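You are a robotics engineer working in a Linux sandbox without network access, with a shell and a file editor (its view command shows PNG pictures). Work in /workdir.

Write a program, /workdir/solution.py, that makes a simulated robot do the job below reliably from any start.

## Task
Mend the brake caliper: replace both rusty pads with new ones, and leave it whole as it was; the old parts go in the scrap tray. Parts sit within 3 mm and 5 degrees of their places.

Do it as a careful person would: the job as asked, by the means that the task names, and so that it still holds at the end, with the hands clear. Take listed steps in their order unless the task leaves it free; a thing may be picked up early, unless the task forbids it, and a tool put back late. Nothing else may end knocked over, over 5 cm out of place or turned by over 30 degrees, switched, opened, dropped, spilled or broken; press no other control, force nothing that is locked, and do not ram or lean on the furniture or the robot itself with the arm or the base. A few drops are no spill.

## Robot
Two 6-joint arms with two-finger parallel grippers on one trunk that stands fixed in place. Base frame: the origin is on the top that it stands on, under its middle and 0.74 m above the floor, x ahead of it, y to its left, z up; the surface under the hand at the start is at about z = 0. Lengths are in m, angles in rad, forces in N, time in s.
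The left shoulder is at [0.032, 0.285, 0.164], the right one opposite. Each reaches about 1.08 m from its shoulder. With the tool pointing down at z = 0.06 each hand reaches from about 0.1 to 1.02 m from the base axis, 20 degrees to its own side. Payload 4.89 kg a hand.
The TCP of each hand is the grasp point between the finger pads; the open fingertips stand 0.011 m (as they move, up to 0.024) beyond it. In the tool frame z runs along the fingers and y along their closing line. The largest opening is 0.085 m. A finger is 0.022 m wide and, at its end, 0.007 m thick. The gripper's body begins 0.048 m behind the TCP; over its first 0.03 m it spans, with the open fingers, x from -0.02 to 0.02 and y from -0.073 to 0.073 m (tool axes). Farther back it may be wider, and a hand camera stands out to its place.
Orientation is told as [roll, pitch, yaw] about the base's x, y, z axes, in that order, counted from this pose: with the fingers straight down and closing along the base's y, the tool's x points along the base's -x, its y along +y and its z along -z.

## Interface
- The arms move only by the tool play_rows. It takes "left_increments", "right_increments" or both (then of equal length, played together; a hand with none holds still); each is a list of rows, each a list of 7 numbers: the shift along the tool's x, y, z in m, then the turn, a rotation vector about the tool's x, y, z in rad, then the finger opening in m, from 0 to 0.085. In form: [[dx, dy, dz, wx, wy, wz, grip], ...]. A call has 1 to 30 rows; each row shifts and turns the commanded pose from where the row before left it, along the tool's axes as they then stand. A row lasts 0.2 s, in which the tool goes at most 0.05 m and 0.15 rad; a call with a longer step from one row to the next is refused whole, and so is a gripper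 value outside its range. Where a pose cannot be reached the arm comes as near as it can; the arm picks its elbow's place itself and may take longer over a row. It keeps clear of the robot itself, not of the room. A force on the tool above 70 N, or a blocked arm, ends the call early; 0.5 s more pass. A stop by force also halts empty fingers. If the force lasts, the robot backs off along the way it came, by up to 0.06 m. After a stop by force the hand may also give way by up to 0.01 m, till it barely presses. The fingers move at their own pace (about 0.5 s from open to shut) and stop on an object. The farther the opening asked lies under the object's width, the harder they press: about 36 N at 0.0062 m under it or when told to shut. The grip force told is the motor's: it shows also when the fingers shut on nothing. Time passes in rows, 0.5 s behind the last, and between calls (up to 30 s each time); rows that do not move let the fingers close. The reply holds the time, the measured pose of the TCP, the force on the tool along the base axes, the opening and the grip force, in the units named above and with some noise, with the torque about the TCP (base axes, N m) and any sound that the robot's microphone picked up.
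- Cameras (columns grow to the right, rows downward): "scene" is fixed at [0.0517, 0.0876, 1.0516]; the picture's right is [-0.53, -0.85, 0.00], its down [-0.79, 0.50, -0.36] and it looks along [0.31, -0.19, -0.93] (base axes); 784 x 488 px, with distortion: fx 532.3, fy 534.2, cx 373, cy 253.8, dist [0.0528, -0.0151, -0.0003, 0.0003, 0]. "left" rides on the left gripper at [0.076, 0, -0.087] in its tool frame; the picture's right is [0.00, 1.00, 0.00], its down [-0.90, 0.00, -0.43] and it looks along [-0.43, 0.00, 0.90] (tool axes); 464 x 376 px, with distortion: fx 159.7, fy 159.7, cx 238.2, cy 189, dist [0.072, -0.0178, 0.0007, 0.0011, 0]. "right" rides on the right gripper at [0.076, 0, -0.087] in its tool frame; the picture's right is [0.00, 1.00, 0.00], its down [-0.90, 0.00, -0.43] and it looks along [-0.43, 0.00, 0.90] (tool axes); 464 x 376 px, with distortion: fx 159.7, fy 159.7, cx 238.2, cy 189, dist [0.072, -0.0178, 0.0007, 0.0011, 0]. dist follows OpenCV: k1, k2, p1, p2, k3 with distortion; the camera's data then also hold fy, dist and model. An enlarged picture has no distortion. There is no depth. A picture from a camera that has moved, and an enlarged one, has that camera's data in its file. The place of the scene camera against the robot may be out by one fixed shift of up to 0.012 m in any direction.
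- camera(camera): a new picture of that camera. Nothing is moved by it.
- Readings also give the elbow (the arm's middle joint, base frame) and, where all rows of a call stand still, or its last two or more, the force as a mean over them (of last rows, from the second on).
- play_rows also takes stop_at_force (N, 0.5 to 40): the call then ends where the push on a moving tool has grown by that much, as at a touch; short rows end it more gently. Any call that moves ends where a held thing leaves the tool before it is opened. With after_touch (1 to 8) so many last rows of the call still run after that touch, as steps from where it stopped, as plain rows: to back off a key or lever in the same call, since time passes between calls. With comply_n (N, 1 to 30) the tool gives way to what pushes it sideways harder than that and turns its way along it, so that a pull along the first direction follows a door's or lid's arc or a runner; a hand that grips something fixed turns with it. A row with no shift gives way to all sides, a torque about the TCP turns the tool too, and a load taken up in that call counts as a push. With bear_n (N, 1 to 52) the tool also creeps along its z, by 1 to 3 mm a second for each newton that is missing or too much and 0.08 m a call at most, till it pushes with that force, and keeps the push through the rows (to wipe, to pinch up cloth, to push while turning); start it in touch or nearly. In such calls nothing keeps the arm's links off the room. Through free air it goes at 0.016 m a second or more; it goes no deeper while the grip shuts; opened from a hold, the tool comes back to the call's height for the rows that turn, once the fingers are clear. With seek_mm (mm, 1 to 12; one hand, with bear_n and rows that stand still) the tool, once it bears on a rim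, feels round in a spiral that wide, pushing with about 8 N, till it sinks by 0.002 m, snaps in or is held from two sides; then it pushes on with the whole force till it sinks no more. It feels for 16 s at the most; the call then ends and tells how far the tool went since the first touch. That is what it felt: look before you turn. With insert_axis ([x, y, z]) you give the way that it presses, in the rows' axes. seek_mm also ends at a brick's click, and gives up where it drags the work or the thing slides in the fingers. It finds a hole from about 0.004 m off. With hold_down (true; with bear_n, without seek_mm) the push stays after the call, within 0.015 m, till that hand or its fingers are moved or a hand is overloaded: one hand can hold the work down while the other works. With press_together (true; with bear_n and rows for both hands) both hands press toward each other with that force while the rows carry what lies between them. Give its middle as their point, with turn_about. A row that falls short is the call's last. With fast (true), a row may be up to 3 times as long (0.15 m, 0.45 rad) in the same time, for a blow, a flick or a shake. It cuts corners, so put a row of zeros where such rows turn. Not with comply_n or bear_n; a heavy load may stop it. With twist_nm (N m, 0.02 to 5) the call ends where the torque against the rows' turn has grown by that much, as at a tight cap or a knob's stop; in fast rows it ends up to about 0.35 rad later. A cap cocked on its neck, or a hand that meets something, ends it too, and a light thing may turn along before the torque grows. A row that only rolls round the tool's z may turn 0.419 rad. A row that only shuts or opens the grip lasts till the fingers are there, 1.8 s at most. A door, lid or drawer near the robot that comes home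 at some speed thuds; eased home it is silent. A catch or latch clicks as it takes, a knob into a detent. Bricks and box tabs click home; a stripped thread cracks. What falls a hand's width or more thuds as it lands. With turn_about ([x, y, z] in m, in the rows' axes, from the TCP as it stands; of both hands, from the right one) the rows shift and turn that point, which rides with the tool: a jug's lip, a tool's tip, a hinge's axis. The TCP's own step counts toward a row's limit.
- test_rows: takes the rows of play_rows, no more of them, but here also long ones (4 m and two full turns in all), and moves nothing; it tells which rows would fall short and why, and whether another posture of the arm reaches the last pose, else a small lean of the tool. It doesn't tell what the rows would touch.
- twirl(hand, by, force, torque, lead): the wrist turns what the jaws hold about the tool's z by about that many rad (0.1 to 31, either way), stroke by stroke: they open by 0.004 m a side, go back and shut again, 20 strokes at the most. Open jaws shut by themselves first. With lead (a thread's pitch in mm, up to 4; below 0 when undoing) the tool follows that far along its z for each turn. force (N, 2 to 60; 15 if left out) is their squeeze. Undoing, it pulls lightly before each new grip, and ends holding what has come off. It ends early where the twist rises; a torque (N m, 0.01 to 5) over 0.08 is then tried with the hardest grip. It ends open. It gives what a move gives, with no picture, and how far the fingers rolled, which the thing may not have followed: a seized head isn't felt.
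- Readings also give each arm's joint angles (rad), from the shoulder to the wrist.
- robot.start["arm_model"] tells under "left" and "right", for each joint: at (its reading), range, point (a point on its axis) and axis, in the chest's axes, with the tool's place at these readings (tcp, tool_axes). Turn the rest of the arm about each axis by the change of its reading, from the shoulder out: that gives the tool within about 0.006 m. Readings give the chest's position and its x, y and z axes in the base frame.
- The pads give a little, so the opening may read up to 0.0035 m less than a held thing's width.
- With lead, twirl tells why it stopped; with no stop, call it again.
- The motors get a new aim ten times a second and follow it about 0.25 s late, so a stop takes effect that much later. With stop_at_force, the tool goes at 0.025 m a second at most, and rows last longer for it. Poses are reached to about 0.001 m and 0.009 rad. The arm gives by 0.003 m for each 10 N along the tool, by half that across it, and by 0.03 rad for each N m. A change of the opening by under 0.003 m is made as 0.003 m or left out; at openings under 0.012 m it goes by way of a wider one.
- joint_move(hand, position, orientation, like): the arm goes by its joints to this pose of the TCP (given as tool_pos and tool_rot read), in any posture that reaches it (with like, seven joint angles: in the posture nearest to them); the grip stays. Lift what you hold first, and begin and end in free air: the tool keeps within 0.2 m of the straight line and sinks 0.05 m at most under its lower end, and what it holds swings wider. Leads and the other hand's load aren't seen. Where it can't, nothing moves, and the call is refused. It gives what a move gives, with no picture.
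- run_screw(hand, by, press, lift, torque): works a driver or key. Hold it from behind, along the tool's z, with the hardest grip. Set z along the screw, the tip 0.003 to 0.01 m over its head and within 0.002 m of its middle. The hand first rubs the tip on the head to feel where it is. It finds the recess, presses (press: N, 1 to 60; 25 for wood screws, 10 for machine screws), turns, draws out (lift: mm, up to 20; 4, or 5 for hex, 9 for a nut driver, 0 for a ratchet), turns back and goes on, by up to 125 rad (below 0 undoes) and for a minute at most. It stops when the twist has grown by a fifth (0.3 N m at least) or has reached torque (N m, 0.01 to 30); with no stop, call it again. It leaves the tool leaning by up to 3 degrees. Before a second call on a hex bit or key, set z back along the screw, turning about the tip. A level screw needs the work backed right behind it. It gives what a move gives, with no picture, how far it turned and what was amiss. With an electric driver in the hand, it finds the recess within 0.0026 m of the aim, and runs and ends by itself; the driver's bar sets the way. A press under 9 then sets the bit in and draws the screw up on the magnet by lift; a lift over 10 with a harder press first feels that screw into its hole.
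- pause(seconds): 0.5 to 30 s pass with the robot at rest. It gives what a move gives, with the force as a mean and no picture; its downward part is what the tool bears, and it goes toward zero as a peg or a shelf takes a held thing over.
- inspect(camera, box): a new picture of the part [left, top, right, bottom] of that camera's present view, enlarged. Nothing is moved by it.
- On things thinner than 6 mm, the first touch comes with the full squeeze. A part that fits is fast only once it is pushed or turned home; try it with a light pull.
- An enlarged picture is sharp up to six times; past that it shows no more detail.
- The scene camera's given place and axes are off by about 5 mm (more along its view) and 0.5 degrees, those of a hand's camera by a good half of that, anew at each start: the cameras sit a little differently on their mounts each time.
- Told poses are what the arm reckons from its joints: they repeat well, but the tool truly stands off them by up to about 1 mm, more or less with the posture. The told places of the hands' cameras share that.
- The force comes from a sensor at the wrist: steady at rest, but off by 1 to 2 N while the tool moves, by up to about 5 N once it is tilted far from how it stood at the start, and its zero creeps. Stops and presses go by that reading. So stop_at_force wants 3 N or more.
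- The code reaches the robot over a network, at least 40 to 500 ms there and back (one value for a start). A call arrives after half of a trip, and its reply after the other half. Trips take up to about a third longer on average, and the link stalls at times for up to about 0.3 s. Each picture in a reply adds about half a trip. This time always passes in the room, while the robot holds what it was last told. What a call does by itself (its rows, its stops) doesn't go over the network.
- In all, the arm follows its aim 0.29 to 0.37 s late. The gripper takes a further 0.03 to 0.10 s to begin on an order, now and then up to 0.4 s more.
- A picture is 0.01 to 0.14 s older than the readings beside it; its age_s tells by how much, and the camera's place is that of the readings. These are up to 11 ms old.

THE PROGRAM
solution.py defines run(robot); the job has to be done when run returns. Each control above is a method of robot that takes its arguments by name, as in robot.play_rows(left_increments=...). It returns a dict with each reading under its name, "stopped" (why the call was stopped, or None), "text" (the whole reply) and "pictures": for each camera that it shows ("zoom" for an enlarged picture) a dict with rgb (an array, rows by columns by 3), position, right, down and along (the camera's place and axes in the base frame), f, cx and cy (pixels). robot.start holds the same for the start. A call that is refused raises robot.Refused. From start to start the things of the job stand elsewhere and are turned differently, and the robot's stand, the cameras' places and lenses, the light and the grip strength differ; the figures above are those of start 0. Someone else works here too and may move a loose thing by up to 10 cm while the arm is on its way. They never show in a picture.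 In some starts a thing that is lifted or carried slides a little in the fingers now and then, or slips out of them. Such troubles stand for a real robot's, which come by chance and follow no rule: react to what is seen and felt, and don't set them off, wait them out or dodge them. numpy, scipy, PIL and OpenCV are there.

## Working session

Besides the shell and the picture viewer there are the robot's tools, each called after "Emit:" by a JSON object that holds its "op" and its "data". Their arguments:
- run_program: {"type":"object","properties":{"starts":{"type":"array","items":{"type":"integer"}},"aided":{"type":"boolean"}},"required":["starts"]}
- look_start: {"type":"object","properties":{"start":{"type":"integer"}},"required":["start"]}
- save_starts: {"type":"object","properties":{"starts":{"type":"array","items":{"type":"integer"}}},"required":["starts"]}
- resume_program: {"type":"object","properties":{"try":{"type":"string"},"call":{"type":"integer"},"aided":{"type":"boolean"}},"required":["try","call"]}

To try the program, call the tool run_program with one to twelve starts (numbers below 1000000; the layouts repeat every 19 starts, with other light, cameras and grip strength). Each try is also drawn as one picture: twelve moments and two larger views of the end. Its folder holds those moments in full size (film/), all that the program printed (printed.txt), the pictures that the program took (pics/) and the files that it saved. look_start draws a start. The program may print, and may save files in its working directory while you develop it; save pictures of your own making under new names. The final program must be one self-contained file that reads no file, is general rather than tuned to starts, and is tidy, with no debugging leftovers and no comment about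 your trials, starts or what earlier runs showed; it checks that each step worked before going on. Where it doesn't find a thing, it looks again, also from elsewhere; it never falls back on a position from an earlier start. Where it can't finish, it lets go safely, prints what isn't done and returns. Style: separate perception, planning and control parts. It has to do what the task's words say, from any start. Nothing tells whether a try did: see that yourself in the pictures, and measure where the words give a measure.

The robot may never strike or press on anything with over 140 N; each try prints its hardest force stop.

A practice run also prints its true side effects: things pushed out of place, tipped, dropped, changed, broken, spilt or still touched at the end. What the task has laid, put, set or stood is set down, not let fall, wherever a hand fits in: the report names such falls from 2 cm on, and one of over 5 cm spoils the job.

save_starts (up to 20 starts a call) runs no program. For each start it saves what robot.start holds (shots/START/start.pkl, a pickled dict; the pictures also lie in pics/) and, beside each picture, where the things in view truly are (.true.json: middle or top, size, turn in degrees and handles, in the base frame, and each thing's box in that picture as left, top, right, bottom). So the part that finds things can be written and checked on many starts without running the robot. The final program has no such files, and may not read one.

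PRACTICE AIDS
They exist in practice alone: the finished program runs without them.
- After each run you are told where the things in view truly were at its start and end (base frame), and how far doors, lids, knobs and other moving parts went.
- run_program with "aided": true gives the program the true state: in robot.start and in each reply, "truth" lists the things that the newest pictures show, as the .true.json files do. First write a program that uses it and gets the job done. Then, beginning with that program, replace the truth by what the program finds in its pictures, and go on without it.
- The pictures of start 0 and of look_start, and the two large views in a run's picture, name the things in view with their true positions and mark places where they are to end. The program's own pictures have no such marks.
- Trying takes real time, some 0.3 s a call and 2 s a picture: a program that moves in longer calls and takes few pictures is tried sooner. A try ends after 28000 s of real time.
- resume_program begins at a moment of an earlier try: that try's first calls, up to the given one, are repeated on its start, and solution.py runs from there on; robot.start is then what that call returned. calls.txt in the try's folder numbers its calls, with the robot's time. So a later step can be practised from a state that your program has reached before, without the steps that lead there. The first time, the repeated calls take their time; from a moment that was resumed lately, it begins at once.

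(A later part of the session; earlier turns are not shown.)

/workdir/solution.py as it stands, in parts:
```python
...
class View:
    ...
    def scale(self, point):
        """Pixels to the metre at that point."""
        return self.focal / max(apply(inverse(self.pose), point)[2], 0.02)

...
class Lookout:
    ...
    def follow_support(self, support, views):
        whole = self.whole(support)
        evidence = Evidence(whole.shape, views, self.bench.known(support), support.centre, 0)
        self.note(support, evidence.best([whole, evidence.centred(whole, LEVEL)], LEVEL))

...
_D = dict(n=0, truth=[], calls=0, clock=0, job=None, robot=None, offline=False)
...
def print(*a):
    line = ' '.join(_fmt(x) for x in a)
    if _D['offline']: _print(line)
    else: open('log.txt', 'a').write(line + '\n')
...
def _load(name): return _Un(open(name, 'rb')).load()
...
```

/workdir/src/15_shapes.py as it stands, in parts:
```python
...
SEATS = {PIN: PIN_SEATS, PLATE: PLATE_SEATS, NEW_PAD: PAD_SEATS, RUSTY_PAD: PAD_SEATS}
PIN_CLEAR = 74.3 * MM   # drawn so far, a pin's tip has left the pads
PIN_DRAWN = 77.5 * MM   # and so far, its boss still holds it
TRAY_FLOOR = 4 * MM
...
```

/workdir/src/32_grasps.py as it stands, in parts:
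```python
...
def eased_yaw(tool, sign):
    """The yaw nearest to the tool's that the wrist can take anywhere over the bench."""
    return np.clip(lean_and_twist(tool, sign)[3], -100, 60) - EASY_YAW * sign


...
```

```bash
cd /workdir && cat src/55_handler.py src/60_job.py dev/debug.py dev/pushlog.py build.sh last.sh
```

```text
class Handler:
    """Takes parts up, passes them from hand to hand, and leaves them again."""

    def __init__(self, bench, crew, lookout):
        self.bench, self.crew, self.lookout = bench, crew, lookout
        self.failures = collections.Counter()

    def fetch(self, part, goals, arms):
        """Get the part into one of the arms' hands, the first if it can, so that it can go to
        one of the goals.  Returns the arm and that goal."""
        for _ in range(4):
            plan = next(self.direct_plans(part, goals, arms), None)
            if plan is not None:
                arm, grasp, goal = plan
                self.take(arm, part, grasp)
                return arm, goal
            plan = next(self.relay_plans(part, goals, arms[0]), None)
            if plan is None:
                break
            self.hand_over(part, *plan)
        if not self.bench.in_hand(part):
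            self.bench.lose(part)
        raise Setback(f'no hand can take the {part.shape.name} to its place')

    def holds(self, arm, part):
        """The grasps with which the arm has the part or could take it, best first."""
        if part.support is arm:
            return [Grasp(inverse(part.place), arm.width, min(arm.width + 0.012, WIDEST), 0)]
        if self.bench.in_hand(part):
            return []
        self.crew.make_way(arm, part.pose)
        grasps = [grasp._replace(cost=grasp.cost + 2 * self.failures[part, grasp.pose.tobytes()])
                  for grasp in grasps_of(part.shape)]
        return takings(part, grasps, self.bench.obstacles(part), arm.sign)

    def direct_plans(self, part, goals, arms):
        for arm in arms:
            pairs = leavings(self.holds(arm, part), goals, self.bench.obstacles(part), arm.sign)
            for grasp, goal in itertools.islice(pairs, 8):
                if arm.reaches([part.pose @ grasp.pose, goal.pose @ grasp.pose]):
                    yield arm, grasp, goal

    def relay_plans(self, part, goals, last_arm):
        pairs = leavings(grasps_of(part.shape), goals, self.bench.obstacles(part),
                         last_arm.sign)
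        lasts = [grasp for grasp, _ in itertools.islice(pairs, 4)]
        for giver, taker in itertools.permutations((self.crew.other(last_arm), last_arm)):
            pairs = relays(part.shape, self.holds(giver, part)[:12], lasts)
            for first, second in itertools.islice(pairs, 8):
                grasps = (first, second) if giver is self.crew.left else (second, first)
                place = meeting_place(part.shape, *grasps)
                if (giver.reaches([part.pose @ first.pose, place @ first.pose])
                        and taker.reaches([shifted(place, 0.1 * taker.sign * Y) @ second.pose])):
                    yield giver, first, place @ first.pose, second

    def hand_over(self, part, giver, first, offer, second):
        """Take the part with one hand, offer it in the air, and take it over with the other."""
        taker = self.crew.other(giver)
        self.crew.rest(taker)
        self.take(giver, part, first)
        self.crew.travel(giver, offer, role='offer')
        try:
            self.grip(taker, part, second)
            giver.set_opening(first.opening)
            giver.slide(giver.aim @ pose(-HOVER * Z))
        finally:
            giver.role = 'work'
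        self.crew.rest(giver)

    def take(self, arm, part, grasp):
        if part.support is not arm:
            self.grip(arm, part, grasp)
            self.lift(arm, part, grasp)

    def grip(self, arm, part, grasp):
        """Come to the part, look at it once more, and shut the fingers on it."""
        hover = pose(-HOVER * Z)
        arm.opening = grasp.opening
        self.lookout.check(part, arm, part.pose @ grasp.pose @ hover)
        goal = part.pose @ grasp.pose
        arm.slide(goal @ hover)
        if arm.slide(goal @ pose(-5 * MM * Z), touch=5):
            arm.settle(goal @ pose(-5 * MM * Z))
            arm.slide(goal, MM, touch=4)
        if apart(arm.pose, goal)[0] < 3 * MM:
            arm.set_opening(0.0)
            if arm.gripping and abs(arm.width - grasp.width) < 3.5 * MM:
                part.place, part.support = inverse(grasp.pose), arm
                return
            arm.set_opening(grasp.opening)
        arm.slide(goal @ hover)
        self.failures[part, grasp.pose.tobytes()] += 1
        raise Setback(f'the fingers did not get hold of the {part.shape.name}')

    def lift(self, arm, part, grasp):
        """Raise the part straight up till it is clear of what it stood in."""
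        skin, others = apply(part.pose, part.shape.skin), self.bench.known(arm)
        rise = next((rise for rise in np.arange(0.02, ABOVE_ALL, 0.01)
                     if gap(skin + rise * Z, others) > 0.012), ABOVE_ALL)
        start = arm.aim
        if not arm.slide(shifted(start, rise * Z), touch=12):
            arm.slide(start, touch=20)
            self.let_go(arm, part)
            self.failures[part, grasp.pose.tobytes()] += 1
            raise Setback(f'the {part.shape.name} is caught')

    def set_down(self, arm, part, goal):
        """Carry the part to the goal, lower it till it touches, and leave it there."""
        tool = goal.pose @ inverse(part.place)
        self.crew.travel(arm, shifted(tool, 0.035 * Z))
        if arm.slide(shifted(tool, -0.012 * Z), 1.5 * MM, touch=4):
            arm.slide(shifted(tool, 0.035 * Z))
            raise Setback(f'nothing was felt under the {part.shape.name}')
        self.let_go(arm, part, goal.rest)

    def take_stock(self, arm, part):
        """A part that the fingers no longer feel is missing; a pin in its boss is left there."""
        arm.set_opening(0.0)
        if not arm.gripping:
            self.bench.lose(part)
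        elif part.shape is PIN and self.bench.boss_of(part) is not None:
            self.let_go(arm, part)

    def let_go(self, arm, part, rest=None):
        """Open the fingers and draw them away.  The part stays, or comes to rest as told."""
        arm.ease()
        self.bench.record(part, part.pose if rest is None else rest)
        arm.set_opening(release(arm.aim, arm.width))
        arm.slide(arm.aim @ pose(-HOVER * Z), 5 * MM)


class Job:
    """The steps of the repair.  Each checks its own result, and raises Setback if it fails."""

    TRIES = 6

    def __init__(self, robot):
        self.bench = Bench()
        self.crew = Crew(robot, self.bench)
        self.lookout = Lookout(self.bench, self.crew)
        self.handler = Handler(self.bench, self.crew, self.lookout)
        self.uncalibrated = [self.crew.left, self.crew.right]

    def mend(self):
        """Do step after step till a last look finds nothing left to do; False if tries run out."""
        steps = {'find': self.lookout.find, 'survey': self.survey, 'draw': self.draw,
                 'lay aside': self.lay_aside, 'scrap': self.scrap, 'seat': self.seat,
                 'push home': self.push_home, 'review': self.review}
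        tries = collections.Counter()
        while True:
            action, thing = next_step(self.bench) or ('review', self.bench.caliper)
            if self.uncalibrated and action != 'find':
                action, thing = 'survey', self.bench.caliper
            tries[action, thing] += 1
            if tries[action, thing] > self.TRIES:
                return False
            print(f'{action}: {thing.shape.name}')
            if self.attempt(steps[action], thing) and action == 'review':
                if not self.bench.undone():
                    return True

    def attempt(self, step, subject):
        """Do the step; returns whether it went without a setback."""
        try:
            step(subject)
            return True
        except Setback as setback:
            print(f'  {setback}')
        for part in filter(self.bench.in_hand, self.bench.parts):
            with contextlib.suppress(Setback):
                self.handler.take_stock(part.support, part)
        return False

    def finish(self):
        """Lay down what a hand still holds, and take both hands clear."""
        for part in self.bench.parts * 2:
            if self.bench.in_hand(part):
                self.attempt(self.lay_aside, part)
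        for arm in self.crew.arms * 2:
            self.attempt(self.crew.rest, arm)

    def survey(self, _):
        while self.uncalibrated:
            self.lookout.calibrate(self.uncalibrated[0])
            self.uncalibrated.pop(0)

    def review(self, _):
        """Look once more at every part."""
        for pad in self.bench.rusty_pads:
            self.lookout.inspect(pad, self.crew.left)
        self.look_over_caliper()

    def look_over_caliper(self):
        bench, crew = self.bench, self.crew
        crew.post_watch(crew.left)
        self.lookout.inspect(bench.caliper, crew.right)
        for part in bench.held_by(bench.caliper):
            self.lookout.check(part, crew.right, crew.right.aim)

    # ----- the plate and the pads -----

    def lay_aside(self, part):
        """Put the part on the bench."""
        crew = self.crew
        crew.rest(crew.left)
        arm, goal = self.handler.fetch(part, bench_goals(self.bench, part), [crew.right, crew.left])
        self.handler.set_down(arm, part, goal)
        self.lookout.check(part, arm, arm.aim)

    def scrap(self, pad):
        """Lay the pad in the tray, as that stands when the hand has got there."""
        arm, _ = self.handler.fetch(pad, tray_goals(self.bench, pad), self.crew.arms)
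        self.lookout.inspect(self.bench.tray, arm)
        arm, goal = self.handler.fetch(pad, tray_goals(self.bench, pad), self.crew.arms)
        self.handler.set_down(arm, pad, goal)
        self.lookout.inspect(pad, arm)

    def present(self, part, arms):
        """Bring the part before a free seat, and see how it lies in the fingers.  Returns the arm
        and the seat's pose."""
        caliper = self.bench.caliper
        before = caliper.pose
        arm, goal = self.handler.fetch(part, seat_goals(self.bench, part), arms)
        seat, first = inverse(before) @ goal.rest, way_in(part.shape)[0]
        self.crew.travel(arm, caliper.pose @ seat @ first @ inverse(part.place))
        if part.shape is not PIN:
            self.crew.post_watch(self.crew.other(arm))
        self.lookout.check(part, arm, arm.aim, caliper)
        arm.settle(caliper.pose @ seat @ first @ inverse(part.place))
        return arm, caliper.pose @ seat

    def seat(self, part):
        """Put a new pad or the plate into the caliper."""
        crew = self.crew
        if part.support is not crew.left:
            crew.post_watch(crew.left)
        arm, seat = self.present(part, [crew.right, crew.left])
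        start, offset = arm.aim, np.zeros(3)
        for place in way_in(part.shape)[1:]:
            offset = self.feel_way(arm, seat @ place @ inverse(part.place), offset)
            if offset is None:
                arm.slide(shifted(arm.aim, (start - arm.aim)[2, 3] * Z))
                raise Setback(f'the {part.shape.name} does not go in')
        arm.slide(shifted(arm.aim, (seat - part.pose)[2, 3] * Z - 0.01 * Z), 1.5 * MM, touch=7)
        self.handler.let_go(arm, part, seat)
        self.lookout.check(part, arm, arm.aim)

    def feel_way(self, arm, tool, offset):
        """Go down to the tool pose; where the part lands on something, try a little to the side.
        Returns the offset with which it got there, or None."""
        sides = [(0, 0), (1, 0), (-1, 0), (0, 1.6), (0, -1.6), (2, 0), (-2, 0), (0, 3), (0, -3)]
        for side in sides:
            trial = offset + self.bench.caliper.pose[:3, :2] @ side * MM
            goal = shifted(tool, trial)
            if any(side):
                height = arm.pose[2, 3] - goal[2, 3] + 3 * MM
                arm.slide(shifted(arm.aim, 3 * MM * Z))
                arm.settle(shifted(goal, height * Z))
            if arm.slide(goal, 1.5 * MM, touch=5):
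                return trial
        return None

    # ----- the pins -----

    def draw(self, pin):
        """Pull the pin back till it is clear of the pads, and leave it in its boss."""
        arm, seat = self.take_pin(pin)
        self.drive(arm, pin, seat, PIN_DRAWN)
        self.leave_pin(arm, pin)

    def push_home(self, pin):
        """Push the pin through the pads till its head stops against the boss."""
        arm, seat = self.take_pin(pin)
        start = arm.aim
        short = self.drive(arm, pin, seat, 0.0)
        if short > PIN_DRAWN + 3 * MM:
            arm.slide(start)
            raise Setback('the pin does not go into its boss')
        if short < 3 * MM:
            arm.slide(shifted(arm.aim, 8 * MM * seat[:3, 0]), MM, touch=7)
        self.leave_pin(arm, pin)
        if not self.bench.is_done(pin):
            self.look_over_caliper()

    def take_pin(self, pin):
        """Hold the caliper, and the pin in line with a hole.  Returns the arm and the seat."""
        self.crew.hold_caliper()
        arm, boss = self.crew.right, self.bench.boss_of(pin)
        if boss is None:
            arm, seat = self.present(pin, [arm])
            if self.crew.left.role != 'hold':
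                raise Setback('the left hand had to leave the caliper')
            return arm, seat
        self.handler.grip(arm, pin, PIN_GRASP)
        seat = self.bench.caliper.pose @ boss
        level = seat @ pose((inverse(seat) @ pin.pose)[0, 3] * X)
        arm.slide(level @ inverse(pin.place), 2 * MM)
        return arm, seat

    def drive(self, arm, pin, seat, stand_out):
        """Slide the held pin along its hole till it stands out so far; returns what is lacking."""
        def lack():
            return -stand_out - (inverse(seat) @ pin.pose)[0, 3]

        for touch in (26, 14, 10):
            if abs(lack()) < MM or not arm.slide(shifted(arm.aim, lack() * seat[:3, 0]), 3 * MM, touch):
                break
        return lack()

    def leave_pin(self, arm, pin):
        self.handler.let_go(arm, pin)
        self.lookout.check(pin, arm, arm.aim)


def run(robot):
    job = Job(robot)
    mended = job.mend()
    job.finish()
    for part in job.bench.undone():
        print(f'Not done: a {part.shape.name} is not in its place.')
    print('The caliper is mended.' if mended else 'The job could not be finished and checked.')


# ---------------- dev-only instrumentation ----------------
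import pickle as _pickle, time as _time, io as _io, os as _os, traceback as _tb, re as _re
_NAMES = {'caliper': 'four-piston caliper', 'pin': 'retaining pin', 'new pad': 'new blue pad'}
_SHAPES = {s.name: s for s in (CALIPER, STAND, TRAY, PIN, PLATE, NEW_PAD, RUSTY_PAD, TRUNK)}
_D = dict(n=0, truth=[], calls=0, clock=0, job=None, robot=None, offline=False)
_print = print
def _fmt(x):
    return '[' + ' '.join(f'{v:.1f}'.replace('-0.0', '0').replace('.0', '') for v in x) + ']' if isinstance(x, np.ndarray) else str(x)
def print(*a):
    line = ' '.join(_fmt(x) for x in a)
    if _D['offline']: _print(line)
    else: open('log.txt', 'a').write(line + '\n')
def _p(*a): print(f"  {_D['calls']}/{_D['clock']:.0f}s", *a)
class _Pk(_pickle.Pickler):
    def persistent_id(s, o):
        if isinstance(o, Shape) and _SHAPES.get(o.name) is o: return o.name
        if isinstance(o, _Robot): return 'robot'
        if isinstance(o, type) and globals().get(o.__name__) is o and o.__name__ not in ('Rotation',): return 'class ' + o.__name__
class _Un(_pickle.Unpickler):
    def persistent_load(s, k): return _D['robot'] if k == 'robot' else globals()[k[6:]] if k.startswith('class ') else _SHAPES[k]
def _save(name, o):
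    with open(name, 'wb') as f: _Pk(f).dump(o)
def _load(name): return _Un(open(name, 'rb')).load()
View.__getstate__ = lambda s: {k: v for k, v in s.__dict__.items() if k not in ('balanced', 'layers')}
def _vs(s, d):
    s.__dict__.update(d); s.layers = {}; s.balanced = cv2.GaussianBlur((s.rgb / (255 * s.lens.tint)).astype(np.float32), (0, 0), 0.7)
View.__setstate__ = _vs
Shape.__getstate__ = lambda s: {k: v for k, v in s.__dict__.items() if k != 'skin'}
class _Robot:
    def __init__(s, r): s._r = r; s.start = r.start; s.Refused = r.Refused; _D['robot'] = s
    def __getattr__(s, name):
        f = getattr(s._r, name)
        def g(**kw):
            r = f(**kw); _D['calls'] += 1; _D['clock'] = r.get('clock', _D['clock'])
            if r.get('pictures') and 'truth' in r: _D['truth'] = r['truth']
            if r.get('heard'): _p('SOUND', r['heard'])
            side = 'left' if 'left_increments' in kw else 'right'
            if r['stopped']: _p('touch' if 'as was asked' in r['stopped'] else 'STOP ' + r['stopped'].split(': ')[-1][:40], side, np.array(r[f'{side}_tool_pos']) * 1e3, 'F', np.array(r[f'{side}_contact_force']))
            if name == 'test_rows' and 'short' in r['text']: _p('test', side, r['text'].split('(')[1][:60])
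            return r
        return g
def _true(t, truth=None):
    c = [x for x in (truth or _D['truth']) if x['name'] == _NAMES.get(t.shape.name, t.shape.name)]
    m = apply(t.pose, _SHAPES[t.shape.name].middle)
    return m, min(c, key=lambda x: np.linalg.norm(x['centre'] - m)) if c else None
def _err(t):
    m, x = _true(t)
    return f"err {_fmt((m - x['centre']) * 1e3)} y{x['yaw']:.0f} t{x['tilt']}" if x else ''
def _overlay(views, t, others, tag):
    ims = []
    for v in views:
        im = v.rgb.copy()
        for u in v.project(outline(t, v, others, 6)[0]): cv2.circle(im, tuple((u * 16).astype(int)), 10, (0, 255, 0), -1, cv2.LINE_AA, 4)
        ims.append(cv2.resize(im, (400, 326), interpolation=cv2.INTER_AREA))
    im = np.hstack(ims); cv2.putText(im, tag, (3, 14), 0, 0.5, (255, 255, 0)); return im[:, :, ::-1]
def _draw(views, t, others, tag):
    _D['n'] += 1; cv2.imwrite(f"fit_{_D['calls']:03d}_{_D['n']:03d}.jpg", _overlay(views, t, others, f"{_D['calls']} {tag}"))
def _wrap(cls, name):
    def deco(new):
        old = getattr(cls, name); setattr(cls, name, lambda *a, **k: new(old, *a, **k))
    return deco
@_wrap(Evidence, 'best')
def _(old, s, guesses, spread, *a):
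    global LEAST_LIKENESS
    keep = LEAST_LIKENESS; LEAST_LIKENESS = -1; t = old(s, guesses, spread, *a); LEAST_LIKENESS = keep
    l = s.likeness(t); _D['fit'] = s, t, l
    if l < keep and not _D['offline']: _report('REJECT')
    return t if l >= keep else None
def _report(tag):
    s, t, l = _D['fit']
    rel = t.pose if t.shape.name == 'caliper' else inverse(_D['job'].bench.caliper.pose) @ t.pose
    _p(tag, t.shape.name.split()[0], f'v{len(s.views)} {l:.2f}/{edge_share(t, s.views, s.others):.2f}', rel[:3, 3] * 1e3, np.degrees(rotvec(rel[:3, :3])), _err(t))
    _draw(s.views, t, s.others, f'{t.shape.name} {l:.2f}')
@_wrap(Lookout, 'note')
def _(old, s, thing, found):
    if found is not None and not _D['offline']: _report('fit')
    old(s, thing, found)
for _n in ('follow_support', 'follow_part', 'pinpoint'):
    @_wrap(Lookout, _n)
    def _(old, s, thing, views, *a, _n=_n):
        if not _D['offline']: _save(f"case_{_D['calls']:03d}_{_n}.pkl", (s, thing, views, a, _D['truth']))
        return old(s, thing, views, *a)
_fwm = fit_with_mount
def fit_with_mount(t, views, others):
    _save(f"case_{_D['calls']:03d}_mount.pkl", (t, views, others, _D['truth']))
    t = _fwm(t, views, others); _p('mount', views[0].lens.mount * 1e3, np.array([edge_share(t, [v], others) for v in views]), t.pose[:2, 3] * 1e3, f'{heading(t.pose[:3, 0]):.2f}'); _draw(views, t, others, 'cal'); return t
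def _where(s): return apply(inverse(_D['job'].bench.caliper.pose), s.pose[:3, 3]) * 1e3, lean_and_twist(s.pose, s.sign)[[0, 1, 3]] - (0, 0, EASY_YAW * s.sign), 'F', s.force
@_wrap(Arm, 'set_opening')
def _(old, s, o):
    old(s, o); _p(s.side, f'jaws {o * 1e3:.0f}>{s.width * 1e3:.1f}', f"{s.readings[s.side + '_grip_force']:.0f}N", *_where(s))
@_wrap(Job, 'attempt')
def _(old, s, step, subject):
    _D['job'] = s
    for a in s.crew.arms: a.readings.pop('pictures', None)
    _save(f"state_{_D['calls']:03d}.pkl", (s, {k: dict(v, rgb=np.zeros(v['rgb'].shape[:2] + (0,))) for k, v in _D['robot'].start['pictures'].items()}))
    return old(s, step, subject)
def _resume(robot, name):
    job, pics = _load(name); robot.start = dict(robot.start, pictures=pics); _D['job'] = job
    _D['calls'] = int(_re.findall(r'\d+', name)[-1])
    return job
_main = run
def run(robot):
    t0 = _time.time()
    try: _main(_Robot(robot))
    except Exception: print(_tb.format_exc()); raise
    _p(f'END cpu {_time.process_time():.0f}s wall {_time.time() - t0:.0f}s')
    lines = open('log.txt').read().splitlines()
    _print(' | '.join([l.strip()[:60] for l in lines if _re.match(r'  [a-z]', l)][:5] + lines[-2:-1]))
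def _drive(self, arm, pin, seat, stand_out):
    lack = lambda: -stand_out - (inverse(seat) @ pin.pose)[0, 3]
    for k in range(14):
        if abs(lack()) < MM: break
        arm.slide(shifted(arm.aim, np.clip(lack(), -0.03, 0.009) * seat[:3, 0]), 3 * MM, 26)
        _p('push', f'{lack() * 1e3:.1f}', *_where(arm), 'T', np.array(arm.readings['right_wrist_torque']) * 10, 'L', self.crew.left.force)
    return lack()
Job.drive = _drive
#!/bin/sh
# ./build.sh -> final file; ./build.sh dev [more files] -> with instrumentation
cd /workdir
cat src/*.py > solution.py
if [ "$1" = dev ]; then shift; cat dev/debug.py "$@" >> solution.py; fi
python -c "import solution"
#!/bin/sh
# last.sh [start] : log of the newest run
d=$(ls -d /workdir/runs/*start${1:-*} | tail -1); echo $d; cat $d/log.txt
```

```bash
cd /workdir && sed -i 's/\[3\], -100, 60)/[3], -90, 90)/' src/32_grasps.py && sed -i 's/PIN_CLEAR = 74.3/PIN_CLEAR = 73.8/; s/PIN_DRAWN = 77.5/PIN_DRAWN = 76.5/' src/15_shapes.py && ./build.sh dev dev/pushlog.py && echo ok
```

```text
ok
```

Emit:
{"op": "run_program", "data": {"starts": [0,2,3,4,7,8], "aided": true}}

```text
start 0: the program ran to its end; ended at 448 s after 220 calls; force stops 0; side effects: none; picture: runs/015_start0/film.png
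truly, at the start (base frame, m): new blue pad middle [0.224, -0.282, 0.054], turned -126.0 degrees; new blue pad middle [0.177, -0.247, 0.054], turned 54.0 degrees; anti-rattle plate middle [0.33, -0.01, 0.123], turned -90.0 degrees; retaining pin middle [0.324, 0.016, 0.119], turned -90.0 degrees; retaining pin middle [0.324, -0.036, 0.119], turned -90.0 degrees; rusty pad middle [0.353, -0.01, 0.096], turned -90.0 degrees; rusty pad middle [0.307, -0.01, 0.096], turned 90.0 degrees; scrap tray inside top [0.315, 0.245, 0.004], turned -90.0 degrees; leaflet middle [0.583, 0.084, 0.133], turned -91.0 degrees; four-piston caliper middle [0.33, -0.01, 0.065], turned -90.0 degrees; scrap tray middle [0.315, 0.245, 0.014], turned -90.0 degrees
truly, at the end (base frame, m): new blue pad middle [0.224, -0.282, 0.054], turned -126.0 degrees; new blue pad middle [0.177, -0.247, 0.054], turned 54.0 degrees; anti-rattle plate middle [0.361, -0.209, 0.011], turned 0.0 degrees; retaining pin middle [0.246, 0.017, 0.117], turned -90.0 degrees; retaining pin middle [0.247, -0.034, 0.115], turned -92.0 degrees; rusty pad middle [0.353, -0.01, 0.096], turned -90.0 degrees; rusty pad middle [0.209, 0.193, 0.02], turned 89.0 degrees; scrap tray inside top [0.315, 0.245, 0.004], turned -90.0 degrees; leaflet middle [0.583, 0.084, 0.133], turned -91.0 degrees; scrap tray middle [0.315, 0.245, 0.014], turned -90.0 degrees; four-piston caliper middle [0.33, -0.01, 0.065], turned -90.0 degrees
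the scrap tray is not where it was expected | the scrap tray is not where it was expected | the scrap tray is not where it was expected | the scrap tray is not where it was expected | the scrap tray is not where it was expected | The job could not be finished and checked.

start 2: the program ran to its end; ended at 539 s after 265 calls; force stops 0; side effects: none; picture: runs/015_start2/film.png
truly, at the start (base frame, m): new blue pad middle [0.312, -0.158, 0.054], turned -88.0 degrees; new blue pad middle [0.254, -0.159, 0.054], turned 92.0 degrees; anti-rattle plate middle [0.28, 0.04, 0.123], turned -90.0 degrees; retaining pin middle [0.274, 0.066, 0.119], turned -90.0 degrees; retaining pin middle [0.274, 0.014, 0.119], turned -90.0 degrees; rusty pad middle [0.303, 0.04, 0.096], turned -90.0 degrees; rusty pad middle [0.257, 0.04, 0.096], turned 90.0 degrees; scrap tray inside top [0.265, 0.295, 0.004], turned -90.0 degrees; leaflet middle [0.489, 0.106, 0.133], turned -89.0 degrees; pad stand middle [0.283, -0.159, 0.017], turned -88.0 degrees; four-piston caliper middle [0.28, 0.04, 0.065], turned -90.0 degrees
truly, at the end (base frame, m): new blue pad middle [0.312, -0.158, 0.054], turned -88.0 degrees; new blue pad middle [0.254, -0.159, 0.054], turned 92.0 degrees; anti-rattle plate middle [0.141, -0.15, 0.011], turned 0.0 degrees; retaining pin middle [0.197, 0.066, 0.116], turned -91.0 degrees; retaining pin middle [0.195, 0.015, 0.116], turned -91.0 degrees; rusty pad middle [0.303, 0.04, 0.096], turned -90.0 degrees; rusty pad middle [0.118, 0.17, 0.004], turned 90.0 degrees; scrap tray inside top [0.265, 0.295, 0.004], turned -90.0 degrees; leaflet middle [0.489, 0.106, 0.133], turned -89.0 degrees; scrap tray middle [0.265, 0.295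, 0.014], turned -90.0 degrees; pad stand middle [0.283, -0.159, 0.017], turned -88.0 degrees
the right arm did not get where it was sent | the scrap tray is not where it was expected | the scrap tray is nowhere to be seen | the scrap tray is nowhere to be seen | the scrap tray is nowhere to be seen | The job could not be finished and checked.

start 3: the program ran to its end; ended at 327 s after 152 calls; force stops 0; side effects: none; picture: runs/015_start3/film.png
truly, at the start (base frame, m): new blue pad middle [0.25, -0.301, 0.054], turned -98.0 degrees; new blue pad middle [0.192, -0.293, 0.054], turned 82.0 degrees; anti-rattle plate middle [0.28, -0.06, 0.123], turned -90.0 degrees; retaining pin middle [0.274, -0.034, 0.119], turned -90.0 degrees; retaining pin middle [0.274, -0.086, 0.119], turned -90.0 degrees; rusty pad middle [0.303, -0.06, 0.096], turned -90.0 degrees; rusty pad middle [0.257, -0.06, 0.096], turned 90.0 degrees; scrap tray inside top [0.265, 0.195, 0.004], turned -90.0 degrees; leaflet middle [0.519, -0.167, 0.133], turned -77.0 degrees; pad stand middle [0.221, -0.297, 0.017], turned -98.0 degrees; four-piston caliper middle [0.28, -0.06, 0.065], turned -90.0 degrees; firing order chart middle [0.861, -0.06, 0.133], turned 90.0 degrees; scrap tray middle [0.265, 0.195, 0.014], turned -90.0 degrees
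truly, at the end (base frame, m): new blue pad middle [0.25, -0.301, 0.054], turned -98.0 degrees; new blue pad middle [0.192, -0.293, 0.054], turned 82.0 degrees; anti-rattle plate middle [0.28, -0.06, 0.123], turned -90.0 degrees; retaining pin middle [0.274, -0.034, 0.119], turned -90.0 degrees; retaining pin middle [0.274, -0.086, 0.119], turned -90.0 degrees; rusty pad middle [0.303, -0.06, 0.096], turned -90.0 degrees; rusty pad middle [0.257, -0.06, 0.096], turned 90.0 degrees; scrap tray inside top [0.265, 0.195, 0.004], turned -90.0 degrees; leaflet middle [0.519, -0.167, 0.133], turned -77.0 degrees; scrap tray middle [0.265, 0.195, 0.014], turned -90.0 degrees; four-piston caliper middle [0.28, -0.06, 0.065], turned -90.0 degrees; pad stand middle [0.221, -0.297, 0.017], turned -98.0 degrees
the scrap tray is nowhere to be seen | the scrap tray is nowhere to be seen | the scrap tray is nowhere to be seen | the scrap tray is nowhere to be seen | the scrap tray is nowhere to be seen | The job could not be finished and checked.

start 4: the program ran to its end; ended at 888 s after 530 calls; force stops 0; side effects: none; picture: runs/015_start4/film.png
truly, at the start (base frame, m): new blue pad middle [0.475, -0.228, 0.054], turned -122.0 degrees; new blue pad middle [0.426, -0.197, 0.054], turned 58.0 degrees; anti-rattle plate middle [0.38, 0.04, 0.123], turned -90.0 degrees; retaining pin middle [0.374, 0.066, 0.119], turned -90.0 degrees; retaining pin middle [0.374, 0.014, 0.119], turned -90.0 degrees; rusty pad middle [0.403, 0.04, 0.096], turned -90.0 degrees; rusty pad middle [0.357, 0.04, 0.096], turned 90.0 degrees; scrap tray inside top [0.365, 0.295, 0.004], turned -90.0 degrees; leaflet middle [0.617, 0.153, 0.133], turned -94.0 degrees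; pad stand middle [0.451, -0.212, 0.017], turned -122.0 degrees; scrap tray middle [0.365, 0.295, 0.014], turned -90.0 degrees; four-piston caliper middle [0.38, 0.04, 0.065], turned -90.0 degrees
truly, at the end (base frame, m): new blue pad middle [0.398, 0.039, 0.096], turned -90.0 degrees; new blue pad middle [0.362, 0.04, 0.096], turned 90.0 degrees; anti-rattle plate middle [0.32, -0.152, 0.011], turned 0.0 degrees; retaining pin middle [0.297, 0.065, 0.113], turned -88.0 degrees; retaining pin middle [0.296, 0.014, 0.108], turned -89.0 degrees; rusty pad middle [0.395, 0.335, 0.008], turned -1.0 degrees; rusty pad middle [0.359, 0.249, 0.008], turned 90.0 degrees; scrap tray inside top [0.365, 0.295, 0.004], turned -90.0 degrees; leaflet middle [0.617, 0.153, 0.133], turned -94.0 degrees; pad stand middle [0.451, -0.212, 0.017], turned -122.0 degrees; scrap tray middle [0.365, 0.295, 0.014], turned -90.0 degrees; four-piston caliper middle [0.38, 0.04, 0.065], turned -90.0 degrees
the anti-rattle plate does not go in | the anti-rattle plate does not go in | the anti-rattle plate does not go in | the anti-rattle plate does not go in | the anti-rattle plate does not go in | The job could not be finished and checked.

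start 7: the program ran to its end; ended at 1607 s after 816 calls; force stops 0; side effects: none; picture: runs/015_start7/film.png
truly, at the start (base frame, m): new blue pad middle [0.395, -0.234, 0.054], turned -111.0 degrees; new blue pad middle [0.34, -0.213, 0.054], turned 69.0 degrees; anti-rattle plate middle [0.33, 0.04, 0.123], turned -90.0 degrees; retaining pin middle [0.324, 0.066, 0.119], turned -90.0 degrees; retaining pin middle [0.324, 0.014, 0.119], turned -90.0 degrees; rusty pad middle [0.353, 0.04, 0.096], turned -90.0 degrees; rusty pad middle [0.307, 0.04, 0.096], turned 90.0 degrees; scrap tray inside top [0.315, 0.295, 0.004], turned -90.0 degrees; leaflet middle [0.569, 0.147, 0.133], turned -89.0 degrees; scrap tray middle [0.315, 0.295, 0.014], turned -90.0 degrees; pad stand middle [0.367, -0.224, 0.017], turned -111.0 degrees; four-piston caliper middle [0.33, 0.04, 0.065], turned -90.0 degrees
truly, at the end (base frame, m): new blue pad middle [0.353, 0.039, 0.096], turned -88.0 degrees; new blue pad middle [0.317, 0.038, 0.096], turned 92.0 degrees; anti-rattle plate middle [0.335, 0.039, 0.123], turned -88.0 degrees; retaining pin middle [0.325, 0.064, 0.12], turned -88.0 degrees; retaining pin middle [0.328, 0.012, 0.12], turned -88.0 degrees; rusty pad middle [0.344, 0.248, 0.008], turned 0.0 degrees; rusty pad middle [0.283, 0.35, 0.008], turned 180.0 degrees; scrap tray inside top [0.315, 0.295, 0.004], turned -90.0 degrees; leaflet middle [0.569, 0.147, 0.133], turned -89.0 degrees; pad stand middle [0.366, -0.223, 0.017], turned -110.0 degrees; scrap tray middle [0.315, 0.295, 0.014], turned -90.0 degrees; four-piston caliper middle [0.335, 0.038, 0.065], turned -88.0 degrees
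the scrap tray is not where it was expected | the scrap tray is not where it was expected | the scrap tray is not where it was expected | the scrap tray is not where it was expected | the scrap tray is not where it was expected | The job could not be finished and checked.

start 8: the program ran to its end; ended at 453 s after 207 calls; force stops 0; side effects: none; picture: runs/015_start8/film.png
truly, at the start (base frame, m): new blue pad middle [0.326, -0.285, 0.054], turned -94.0 degrees; new blue pad middle [0.268, -0.282, 0.054], turned 86.0 degrees; anti-rattle plate middle [0.38, -0.06, 0.123], turned -90.0 degrees; retaining pin middle [0.374, -0.034, 0.119], turned -90.0 degrees; retaining pin middle [0.374, -0.086, 0.119], turned -90.0 degrees; rusty pad middle [0.403, -0.06, 0.096], turned -90.0 degrees; rusty pad middle [0.357, -0.06, 0.096], turned 90.0 degrees; scrap tray inside top [0.365, 0.195, 0.004], turned -90.0 degrees; leaflet middle [0.64, 0.057, 0.133], turned -88.0 degrees; four-piston caliper middle [0.38, -0.06, 0.065], turned -90.0 degrees; scrap tray middle [0.365, 0.195, 0.014], turned -90.0 degrees
truly, at the end (base frame, m): new blue pad middle [0.326, -0.285, 0.054], turned -94.0 degrees; new blue pad middle [0.268, -0.282, 0.054], turned 86.0 degrees; anti-rattle plate middle [0.161, 0.03, 0.011], turned 0.0 degrees; retaining pin middle [0.298, -0.034, 0.12], turned -90.0 degrees; retaining pin middle [0.299, -0.086, 0.119], turned -90.0 degrees; rusty pad middle [0.393, 0.136, 0.015], turned -93.0 degrees; rusty pad middle [0.368, 0.148, 0.008], turned 90.0 degrees; scrap tray inside top [0.365, 0.195, 0.004], turned -90.0 degrees; leaflet middle [0.64, 0.057, 0.133], turned -88.0 degrees; scrap tray middle [0.365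, 0.195, 0.014], turned -90.0 degrees; pad stand middle [0.297, -0.283, 0.017], turned -94.0 degrees; four-piston caliper middle [0.38, -0.06, 0.065], turned -90.0 degrees
the scrap tray is not where it was expected | the scrap tray is not where it was expected | the scrap tray is not where it was expected | the scrap tray is not where it was expected | the scrap tray is not where it was expected | The job could not be finished and checked.
```

```bash
cd /workdir && grep -h "scrap v" runs/015_start*/log.txt | cut -c1-110 | awk 'NR%3==0' | head -40; cat runs/015_start8/log.txt | cut -c1-130 | head -75
```

```text
  14/22s REJECT scrap v1 0.27/0.27 [-16.2 256 0] [0 0 0.1] err [-2.1 1.9 0] y-90 t0
  21/33s REJECT scrap v1 0.25/0.25 [147.4 -81.4 0] [0 0 -0.5] err [159.5 -336.5 0] y-90 t0
  140/286s REJECT scrap v1 0.49/0.49 [-17 255.7 0] [0 0 0] err [-1.5 0.4 0] y-90 t0
  146/298s REJECT scrap v1 0.38/0.38 [-37.2 273.5 0] [0 0 90] err [-21.7 18.3 0] y-90 t0
  155/319s REJECT scrap v1 0.52/0.52 [-16.3 252.7 0] [0 0 0] err [-0.8 -2.6 0] y-90 t0
  162/330s REJECT scrap v1 0.21/0.21 [-6.8 255.8 0] [0 0 0] err [8.7 0.5 0] y-90 t0
  169/347s fit scrap v1 0.62/0.62 [-17.9 256.6 0] [0 0 0] err [-2.4 1.4 0] y-90 t0
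  178/362s REJECT scrap v1 0.53/0.53 [-17.3 255.6 0] [0 0 0.3] err [-1.8 0.4 0] y-90 t0
  184/376s REJECT scrap v1 0.25/0.25 [15.1 487 0] [0 0 0.1] err [31.2 231.7 0] y-90 t0
  194/397s REJECT scrap v1 0.48/0.48 [-17.5 255.7 0] [0 0 -0.1] err [-2 0.5 0] y-90 t0
  202/406s REJECT scrap v1 0.52/0.52 [-17.3 255.5 0] [0 0 0] err [-1.8 0.2 0] y-90 t0
  10/15s fit scrap v1 0.74/0.74 [-19.2 257.2 0] [0 0 0] err [-1.4 2.1 0] y-90 t0
  132/276s REJECT scrap v1 0.39/0.39 [-13.8 255.8 0] [0 0 0.4] err [1.3 0.4 0] y-90 t0
  138/287s REJECT scrap v1 0.25/0.25 [202.7 373.6 0] [0 0 97.7] err [217.8 118.1 0] y-90 t0
  145/303s REJECT scrap v1 0.23/0.23 [19.4 -191.6 0] [0 0 90.1] err [34.3 -447 0] y-90 t0
  151/314s REJECT scrap v1 0.17/0.17 [92.9 -594.1 0] [0 0 96.8] err [107.6 -849.5 0] y-90 t0
  159/326s REJECT scrap v1 0.36/0.36 [-13.6 255.8 0] [0 0 0.3] err [1.5 0.4 0] y-90 t0
  166/342s REJECT scrap v1 0.21/0.21 [20.3 2 0] [0 0 2.1] err [35.3 -253.4 0] y-90 t0
  172/354s REJECT scrap v1 0.26/0.26 [208.9 -43.1 0] [0 0 1.1] err [223.9 -298.6 0] y-90 t0
  180/368s REJECT scrap v1 0.39/0.39 [-16.8 255.5 0] [0 0 0] err [-1.7 0.2 0] y-90 t0
  186/378s REJECT scrap v1 0.19/0.19 [225.5 195.6 0] [0 0 83.5] err [240.6 -59.9 0] y-90 t0
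  193/392s REJECT scrap v1 0.21/0.21 [275.3 -89.1 0] [0 0 -178.7] err [290.3 -344.6 0] y-90 t0
  199/404s REJECT scrap v1 0.14/0.14 [-47.9 -661.5 0] [0 0 65.6] err [-33.2 -916.9 0] y-90 t0
  207/417s REJECT scrap v1 0.47/0.47 [-16.4 255.8 0] [0 0 0] err [-1.3 0.4 0] y-90 t0
  213/428s REJECT scrap v1 0.26/0.26 [201.8 373.9 0] [0 0 97.8] err [217 118.4 0] y-90 t0
  220/443s REJECT scrap v1 0.22/0.22 [19.1 -191.7 0] [0 0 90] err [34 -447.1 0] y-90 t0
  226/454s REJECT scrap v1 0.15/0.15 [96.3 -611.3 0] [0 0 96.1] err [111 -866.7 0] y-90 t0
  234/466s REJECT scrap v1 0.36/0.36 [-13.4 255.8 0] [0 0 0.3] err [1.8 0.5 0] y-90 t0
  241/482s REJECT scrap v1 0.21/0.21 [20 8.7 0] [0 0 1.8] err [35.1 -246.7 0] y-90 t0
  247/494s REJECT scrap v1 0.26/0.26 [208.6 -43.8 0] [0 0 1.3] err [223.6 -299.3 0] y-90 t0
  10/22s REJECT scrap v1 0.53/0.53 [-10.4 254.9 0] [0 0 -0.5] err [0.9 -2.8 0] y-90 t0
  16/34s REJECT scrap v1 0.24/0.24 [-54.9 489 0] [0 0 -0.7] err [-44.3 231.1 0] y-90 t0
  23/50s REJECT scrap v1 0.24/0.24 [-16 204.6 0] [0 0 -0.1] err [-4.6 -53.2 0] y-90 t0
  29/64s REJECT scrap v1 0.25/0.25 [41.3 -187.9 0] [0 0 103] err [53.7 -445.5 0] y-90 t0
  36/77s REJECT scrap v1 0.24/0.24 [185.1 193.6 0] [0 0 102.6] err [196.5 -63.6 0] y-90 t0
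  42/90s REJECT scrap v1 0.26/0.26 [259 507 0] [0 0 89.4] err [269.7 250 0] y-90 t0
  49/106s REJECT scrap v1 0.29/0.29 [66.6 -204.6 0] [0 0 13] err [79.1 -462.2 0] y-90 t0
  55/120s REJECT scrap v1 0.23/0.23 [148.1 -287.4 0] [0 0 103.2] err [160.8 -544.7 0] y-90 t0
  62/133s REJECT scrap v1 0.46/0.46 [-15.2 254.7 0] [0 0 -0.3] err [-3.9 -3 0] y-90 t0
  69/148s REJECT scrap v1 0.30/0.30 [182.5 -0.6 0] [0 0 89.7] err [194.4 -257.8 0] y-90 t0
find: caliper
  4/9s fit caliper v1 0.91/0.92 [379.2 -60.4 0] [0 0 0.4] err [-0.8 -0.4 -0.5] y-90 t0
find: pad stand
  7/14s fit pad v1 0.84/0.88 [-83.2 -223.3 0] [0 0 -3.6] err [0.6 -1.3 0] y-94 t0
find: scrap tray
  10/20s fit scrap v1 0.92/0.92 [-16.1 253.7 0] [0 0 -0.3] err [-3.8 -1.8 0] y-90 t0
survey: caliper
  12/25s fit caliper v1 0.89/0.82 [375.5 -61.2 0] [0 0 -0.2] err [-4.5 -1.2 -0.5] y-90 t0
  20/42s mount [0.7 2.3 4.1 -3.6 2.1 -0.9] [0.9 0.9 0.8 1] [380.1 -60] 0.01
  23/52s fit caliper v1 0.72/0.41 [380.3 -60.6 0] [0 0 0.4] err [0.3 -0.6 -0.5] y-90 t0
  31/69s mount [0.2 1.6 -3.8 0 -1.3 3] [0.9 0.9 0.8 1] [379.9 -59.8] 0.08
draw: pin
  35/85s touch left [420 16.5 136.5] F [-0.2 -0.1 0.4]
  44/101s fit caliper v2 0.88/0.94 [380.3 -59.9 0] [0 0 0.1] err [0.3 0.1 -0.5] y-90 t0
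  44/101s fit pin v2 0.65/0.63 [-52.4 -26.9 115.9] [-0.2 -4.3 1.5] err [-1.7 0.3 0.2] y-90 t90
  50/114s touch right [322.6 -86.8 136.1] F [-0.2 -0.3 0]
  51/116s right jaws 0>11.8 28N [-57.8 -26.4 137.1] [0.2 -1.7 180.4] F [-0.7 2.3 1.7]
  53/121s push -48.3 [-84.2 -25.6 138.8] [0 -0.6 180.1] F [8.7 -0.1 -0.9] T [0.1 -1.7 -0.3] L [-1.4 0.7 46.1]
  54/124s push -19.1 [-113.4 -26.2 138.7] [0.1 -0.7 180.2] F [9.4 0.1 -0.7] T [0.9 -1.6 0.1] L [-1.7 0.3 46.2]
  55/127s push -0.1 [-132.4 -25.7 138.9] [0.1 -0.7 180.2] F [9.5 0 -0.4] T [1 -2 0] L [-1.7 0.9 46.3]
  59/132s right jaws 24>23.3 0N [-132.4 -26.1 138.1] [0.1 -0.3 180.3] F [-0.1 -0.5 0.2]
  63/138s fit caliper v2 0.90/0.93 [380.2 -60.2 0] [0 0 0] err [0.2 -0.2 -0.5] y-90 t0
  63/138s fit pin v2 0.68/0.76 [-125.5 -26.5 120] [13.2 -0.2 1] err [0.2 0.1 0.2] y-90 t89
draw: pin
  67/148s fit caliper v2 0.88/0.87 [380.2 -59.9 0] [0 0 -0.1] err [0.2 0.1 -0.5] y-90 t0
  67/148s fit pin v2 0.66/0.64 [-52.2 25.3 116.1] [7.1 -3.1 0.8] err [-1.5 -0.1 -0.4] y-90 t90
  71/158s right jaws 0>11.8 27N [-57.5 25.4 136.9] [0.2 -1.6 180.4] F [-1.3 1.1 4]
  73/163s push -48.8 [-83.6 26.4 138.6] [0.1 -0.5 179.8] F [9.1 0.1 -0.4] T [0.2 -1.3 -0.4] L [-1 0.1 46.1]
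  74/166s push -18.8 [-113.6 26.1 139.2] [0.1 -0.5 179.8] F [9.3 0 -1] T [0.2 -0.9 -0.3] L [-1.1 0.6 46]
  75/169s push 0.2 [-132.6 25.9 139] [0.1 -0.4 179.8] F [9.9 -0.5 -1.1] T [0.6 -0.7 -0.4] L [-1.5 0.2 46.1]
  79/175s right jaws 24>23.3 0N [-132.8 26 138.7] [0.1 -0.1 179.9] F [0.1 -0.2 -0.1]
  83/180s fit caliper v2 0.85/0.85 [380.2 -59.7 0] [0 0 -0.1] err [0.2 0.3 -0.5] y-90 t0
  83/180s fit pin v2 0.75/0.87 [-126.5 25.8 119] [-3.3 -0.1 0.1] err [0.2 0.2 -0.9] y-90 t89
lay aside: anti-rattle plate
  91/204s fit caliper v2 0.87/0.84 [380 -59.7 0] [0 0 0] err [0 0.3 -0.5] y-90 t0
  91/204s fit anti-rattle v2 0.86/0.84 [-0.3 0.2 112.3] [0 0 0.2] err [-0.3 0.5 0.3] y-90 t0
  95/214s right jaws 0>20.0 28N [-0.4 0.5 140.7] [0.2 -0.1 0] F [-0.3 -0.1 -0.4]
  99/235s touch right [160.6 30.3 31] F [0.2 0.2 0.2]
  100/237s right jaws 32>31.8 0N [-219.4 90.1 31] [0.1 -0.2 90] F [0 0.1 -0.5]
  104/243s fit anti-rattle v2 0.93/0.89 [-219.7 90.9 -0.8] [0 0 90] err [-0.7 1.1 -0.8] y0 t0
scrap: rusty pad
  110/260s fit caliper v2 0.87/0.87 [380.4 -60.4 0] [0 0 0] err [0.4 -0.4 -0.5] y-90 t0
  110/260s fit rusty v2 0.68/0.88 [-24.3 0.5 51.1] [0 0 0.1] err [0.7 0.1 1.1] y90 t0
  114/270s left jaws 0>4.8 26N [-25 -0.5 140.8] [0 0.1 -90] F [-0.4 0.1 0.8]
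  117/279s fit scrap v1 0.58/0.58 [-17 252.5 0] [0 0 0.1] err [-1.4 -2.8 0] y-90 t0
  121/295s touch left [350.3 147.5 74.1] F [-0.3 1.3 -2.6]
  123/298s left jaws 85>85.1 0N [-30.4 207.7 73.8] [0.2 -42.4 -89.9] F [-0.2 1.5 -0.8]
  128/307s fit scrap v2 0.64/0.64 [-17 257.9 0] [0 0 0] err [-1.4 2.6 0] y-90 t0
  128/307s fit rusty v2 0.84/0.86 [34 209.3 8.1] [0.5 -90 0.5] err [0.6 0.4 1.6] y90 t90
scrap: rusty pad
  133/314s fit caliper v2 0.90/0.86 [380.3 -60.3 0] [0 0 0] err [0.3 -0.3 -0.5] y-90 t0
  133/314s fit rusty v2 0.75/0.94 [24 0.5 51.1] [0 0 -179.9] err [-0.3 0.2 1.1] y-90 t0
  140/328s left jaws 0>4.8 26N [24.3 1 140.9] [0.4 0.3 -89.9] F [-0.2 -0.4 0.8]
  143/337s REJECT scrap v1 0.54/0.54 [-16.7 256.3 0] [0 0 -0.1] err [-1.3 1 0] y-90 t0
  the scrap tray is not where it was expected
  144/339s left jaws 0>4.8 26N [-15.3 181.6 259.5] [0.4 0.3 -89.9] F [0.1 -1 -2.3]
find: scrap tray
  146/344s REJECT scrap v1 0.42/0.42 [-16.8 255.3 0] [0 0 -0.1] err [-1.4 0 0] y-90 t0
  148/347s REJECT scrap v1 0.45/0.45 [-11.9 255.2 0] [0 0 0] err [3.5 -0.1 0] y-90 t0
  150/351s fit scrap v1 0.90/0.90 [-15.7 255.1 0] [0 0 0.1] err [-0.3 -0.2 0] y-90 t0
scrap: rusty pad
  153/355s REJECT scrap v1 0.52/0.52 [-12.2 257.7 0] [0 0 0] err [3.2 2.4 0] y-90 t0
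  the scrap tray is not where it was expected
  154/357s left jaws 0>4.8 26N [60.9 256.1 260] [-0.2 0.1 0] F [-0.4 -0.3 -2.5]
find: scrap tray
  156/359s REJECT scrap v1 0.41/0.41 [-16.3 255.4 0] [0 0 -0.1] err [-0.9 0.2 0] y-90 t0
  158/362s REJECT scrap v1 0.43/0.43 [-11.8 255.3 0] [0 0 0] err [3.6 0 0] y-90 t0
  160/366s fit scrap v1 0.92/0.92 [-15.4 255.4 0] [0 0 0] err [0 0.1 0] y-90 t0
scrap: rusty pad
  163/370s REJECT scrap v1 0.53/0.53 [-12.3 257.6 0] [0 0 0] err [3.1 2.3 0] y-90 t0
  the scrap tray is not where it was expected
  164/372s left jaws 0>4.8 26N [60.1 255.6 258.9] [0.1 0 0] F [0 -0.2 -2.7]
find: scrap tray
  166/374s REJECT scrap v1 0.49/0.49 [-12.8 255.3 0] [0 0 0] err [2.6 0 0] y-90 t0
  168/377s REJECT scrap v1 0.43/0.43 [-11.8 255.2 0] [0 0 0] err [3.6 -0.1 0] y-90 t0
```

```bash
cd /workdir && cat > /tmp/tray1.py <<'E'
import sys,glob; sys.path.insert(0,'/workdir')
import solution as S, numpy as np, cv2
S._D['offline']=True
ims=[]
for st in (0,2,4,7,8):
    k=0
    for f in sorted(glob.glob(f'runs/015_start{st}/case_*follow_support.pkl')):
        lk,t,views,a,truth=S._load(f)
        if t.shape is not S.TRAY: continue
        v=views[0]; print(f,len(views),v.rgb.shape,v.scale(t.centre)/1000)
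        ims.append(cv2.resize(v.rgb,(620,502))[:,:,::-1]); k+=1
        if k>=1+(st==7): break
cv2.imwrite('/tmp/a.png',np.vstack([np.hstack(ims[:3]),np.hstack(ims[3:6])]))
E
python /tmp/tray1.py
```

```text
runs/015_start0/case_137_follow_support.pkl 1 (380, 464, 3) 1.0884222131370107
runs/015_start2/case_127_follow_support.pkl 1 (380, 464, 3) 1.1258547516788955
runs/015_start4/case_122_follow_support.pkl 1 (380, 464, 3) 1.1099650219871273
runs/015_start7/case_140_follow_support.pkl 1 (380, 464, 3) 1.0932886540773903
runs/015_start7/case_148_follow_support.pkl 1 (380, 464, 3) 1.3540132313219875
runs/015_start8/case_117_follow_support.pkl 1 (380, 464, 3) 1.1261214101377963
```

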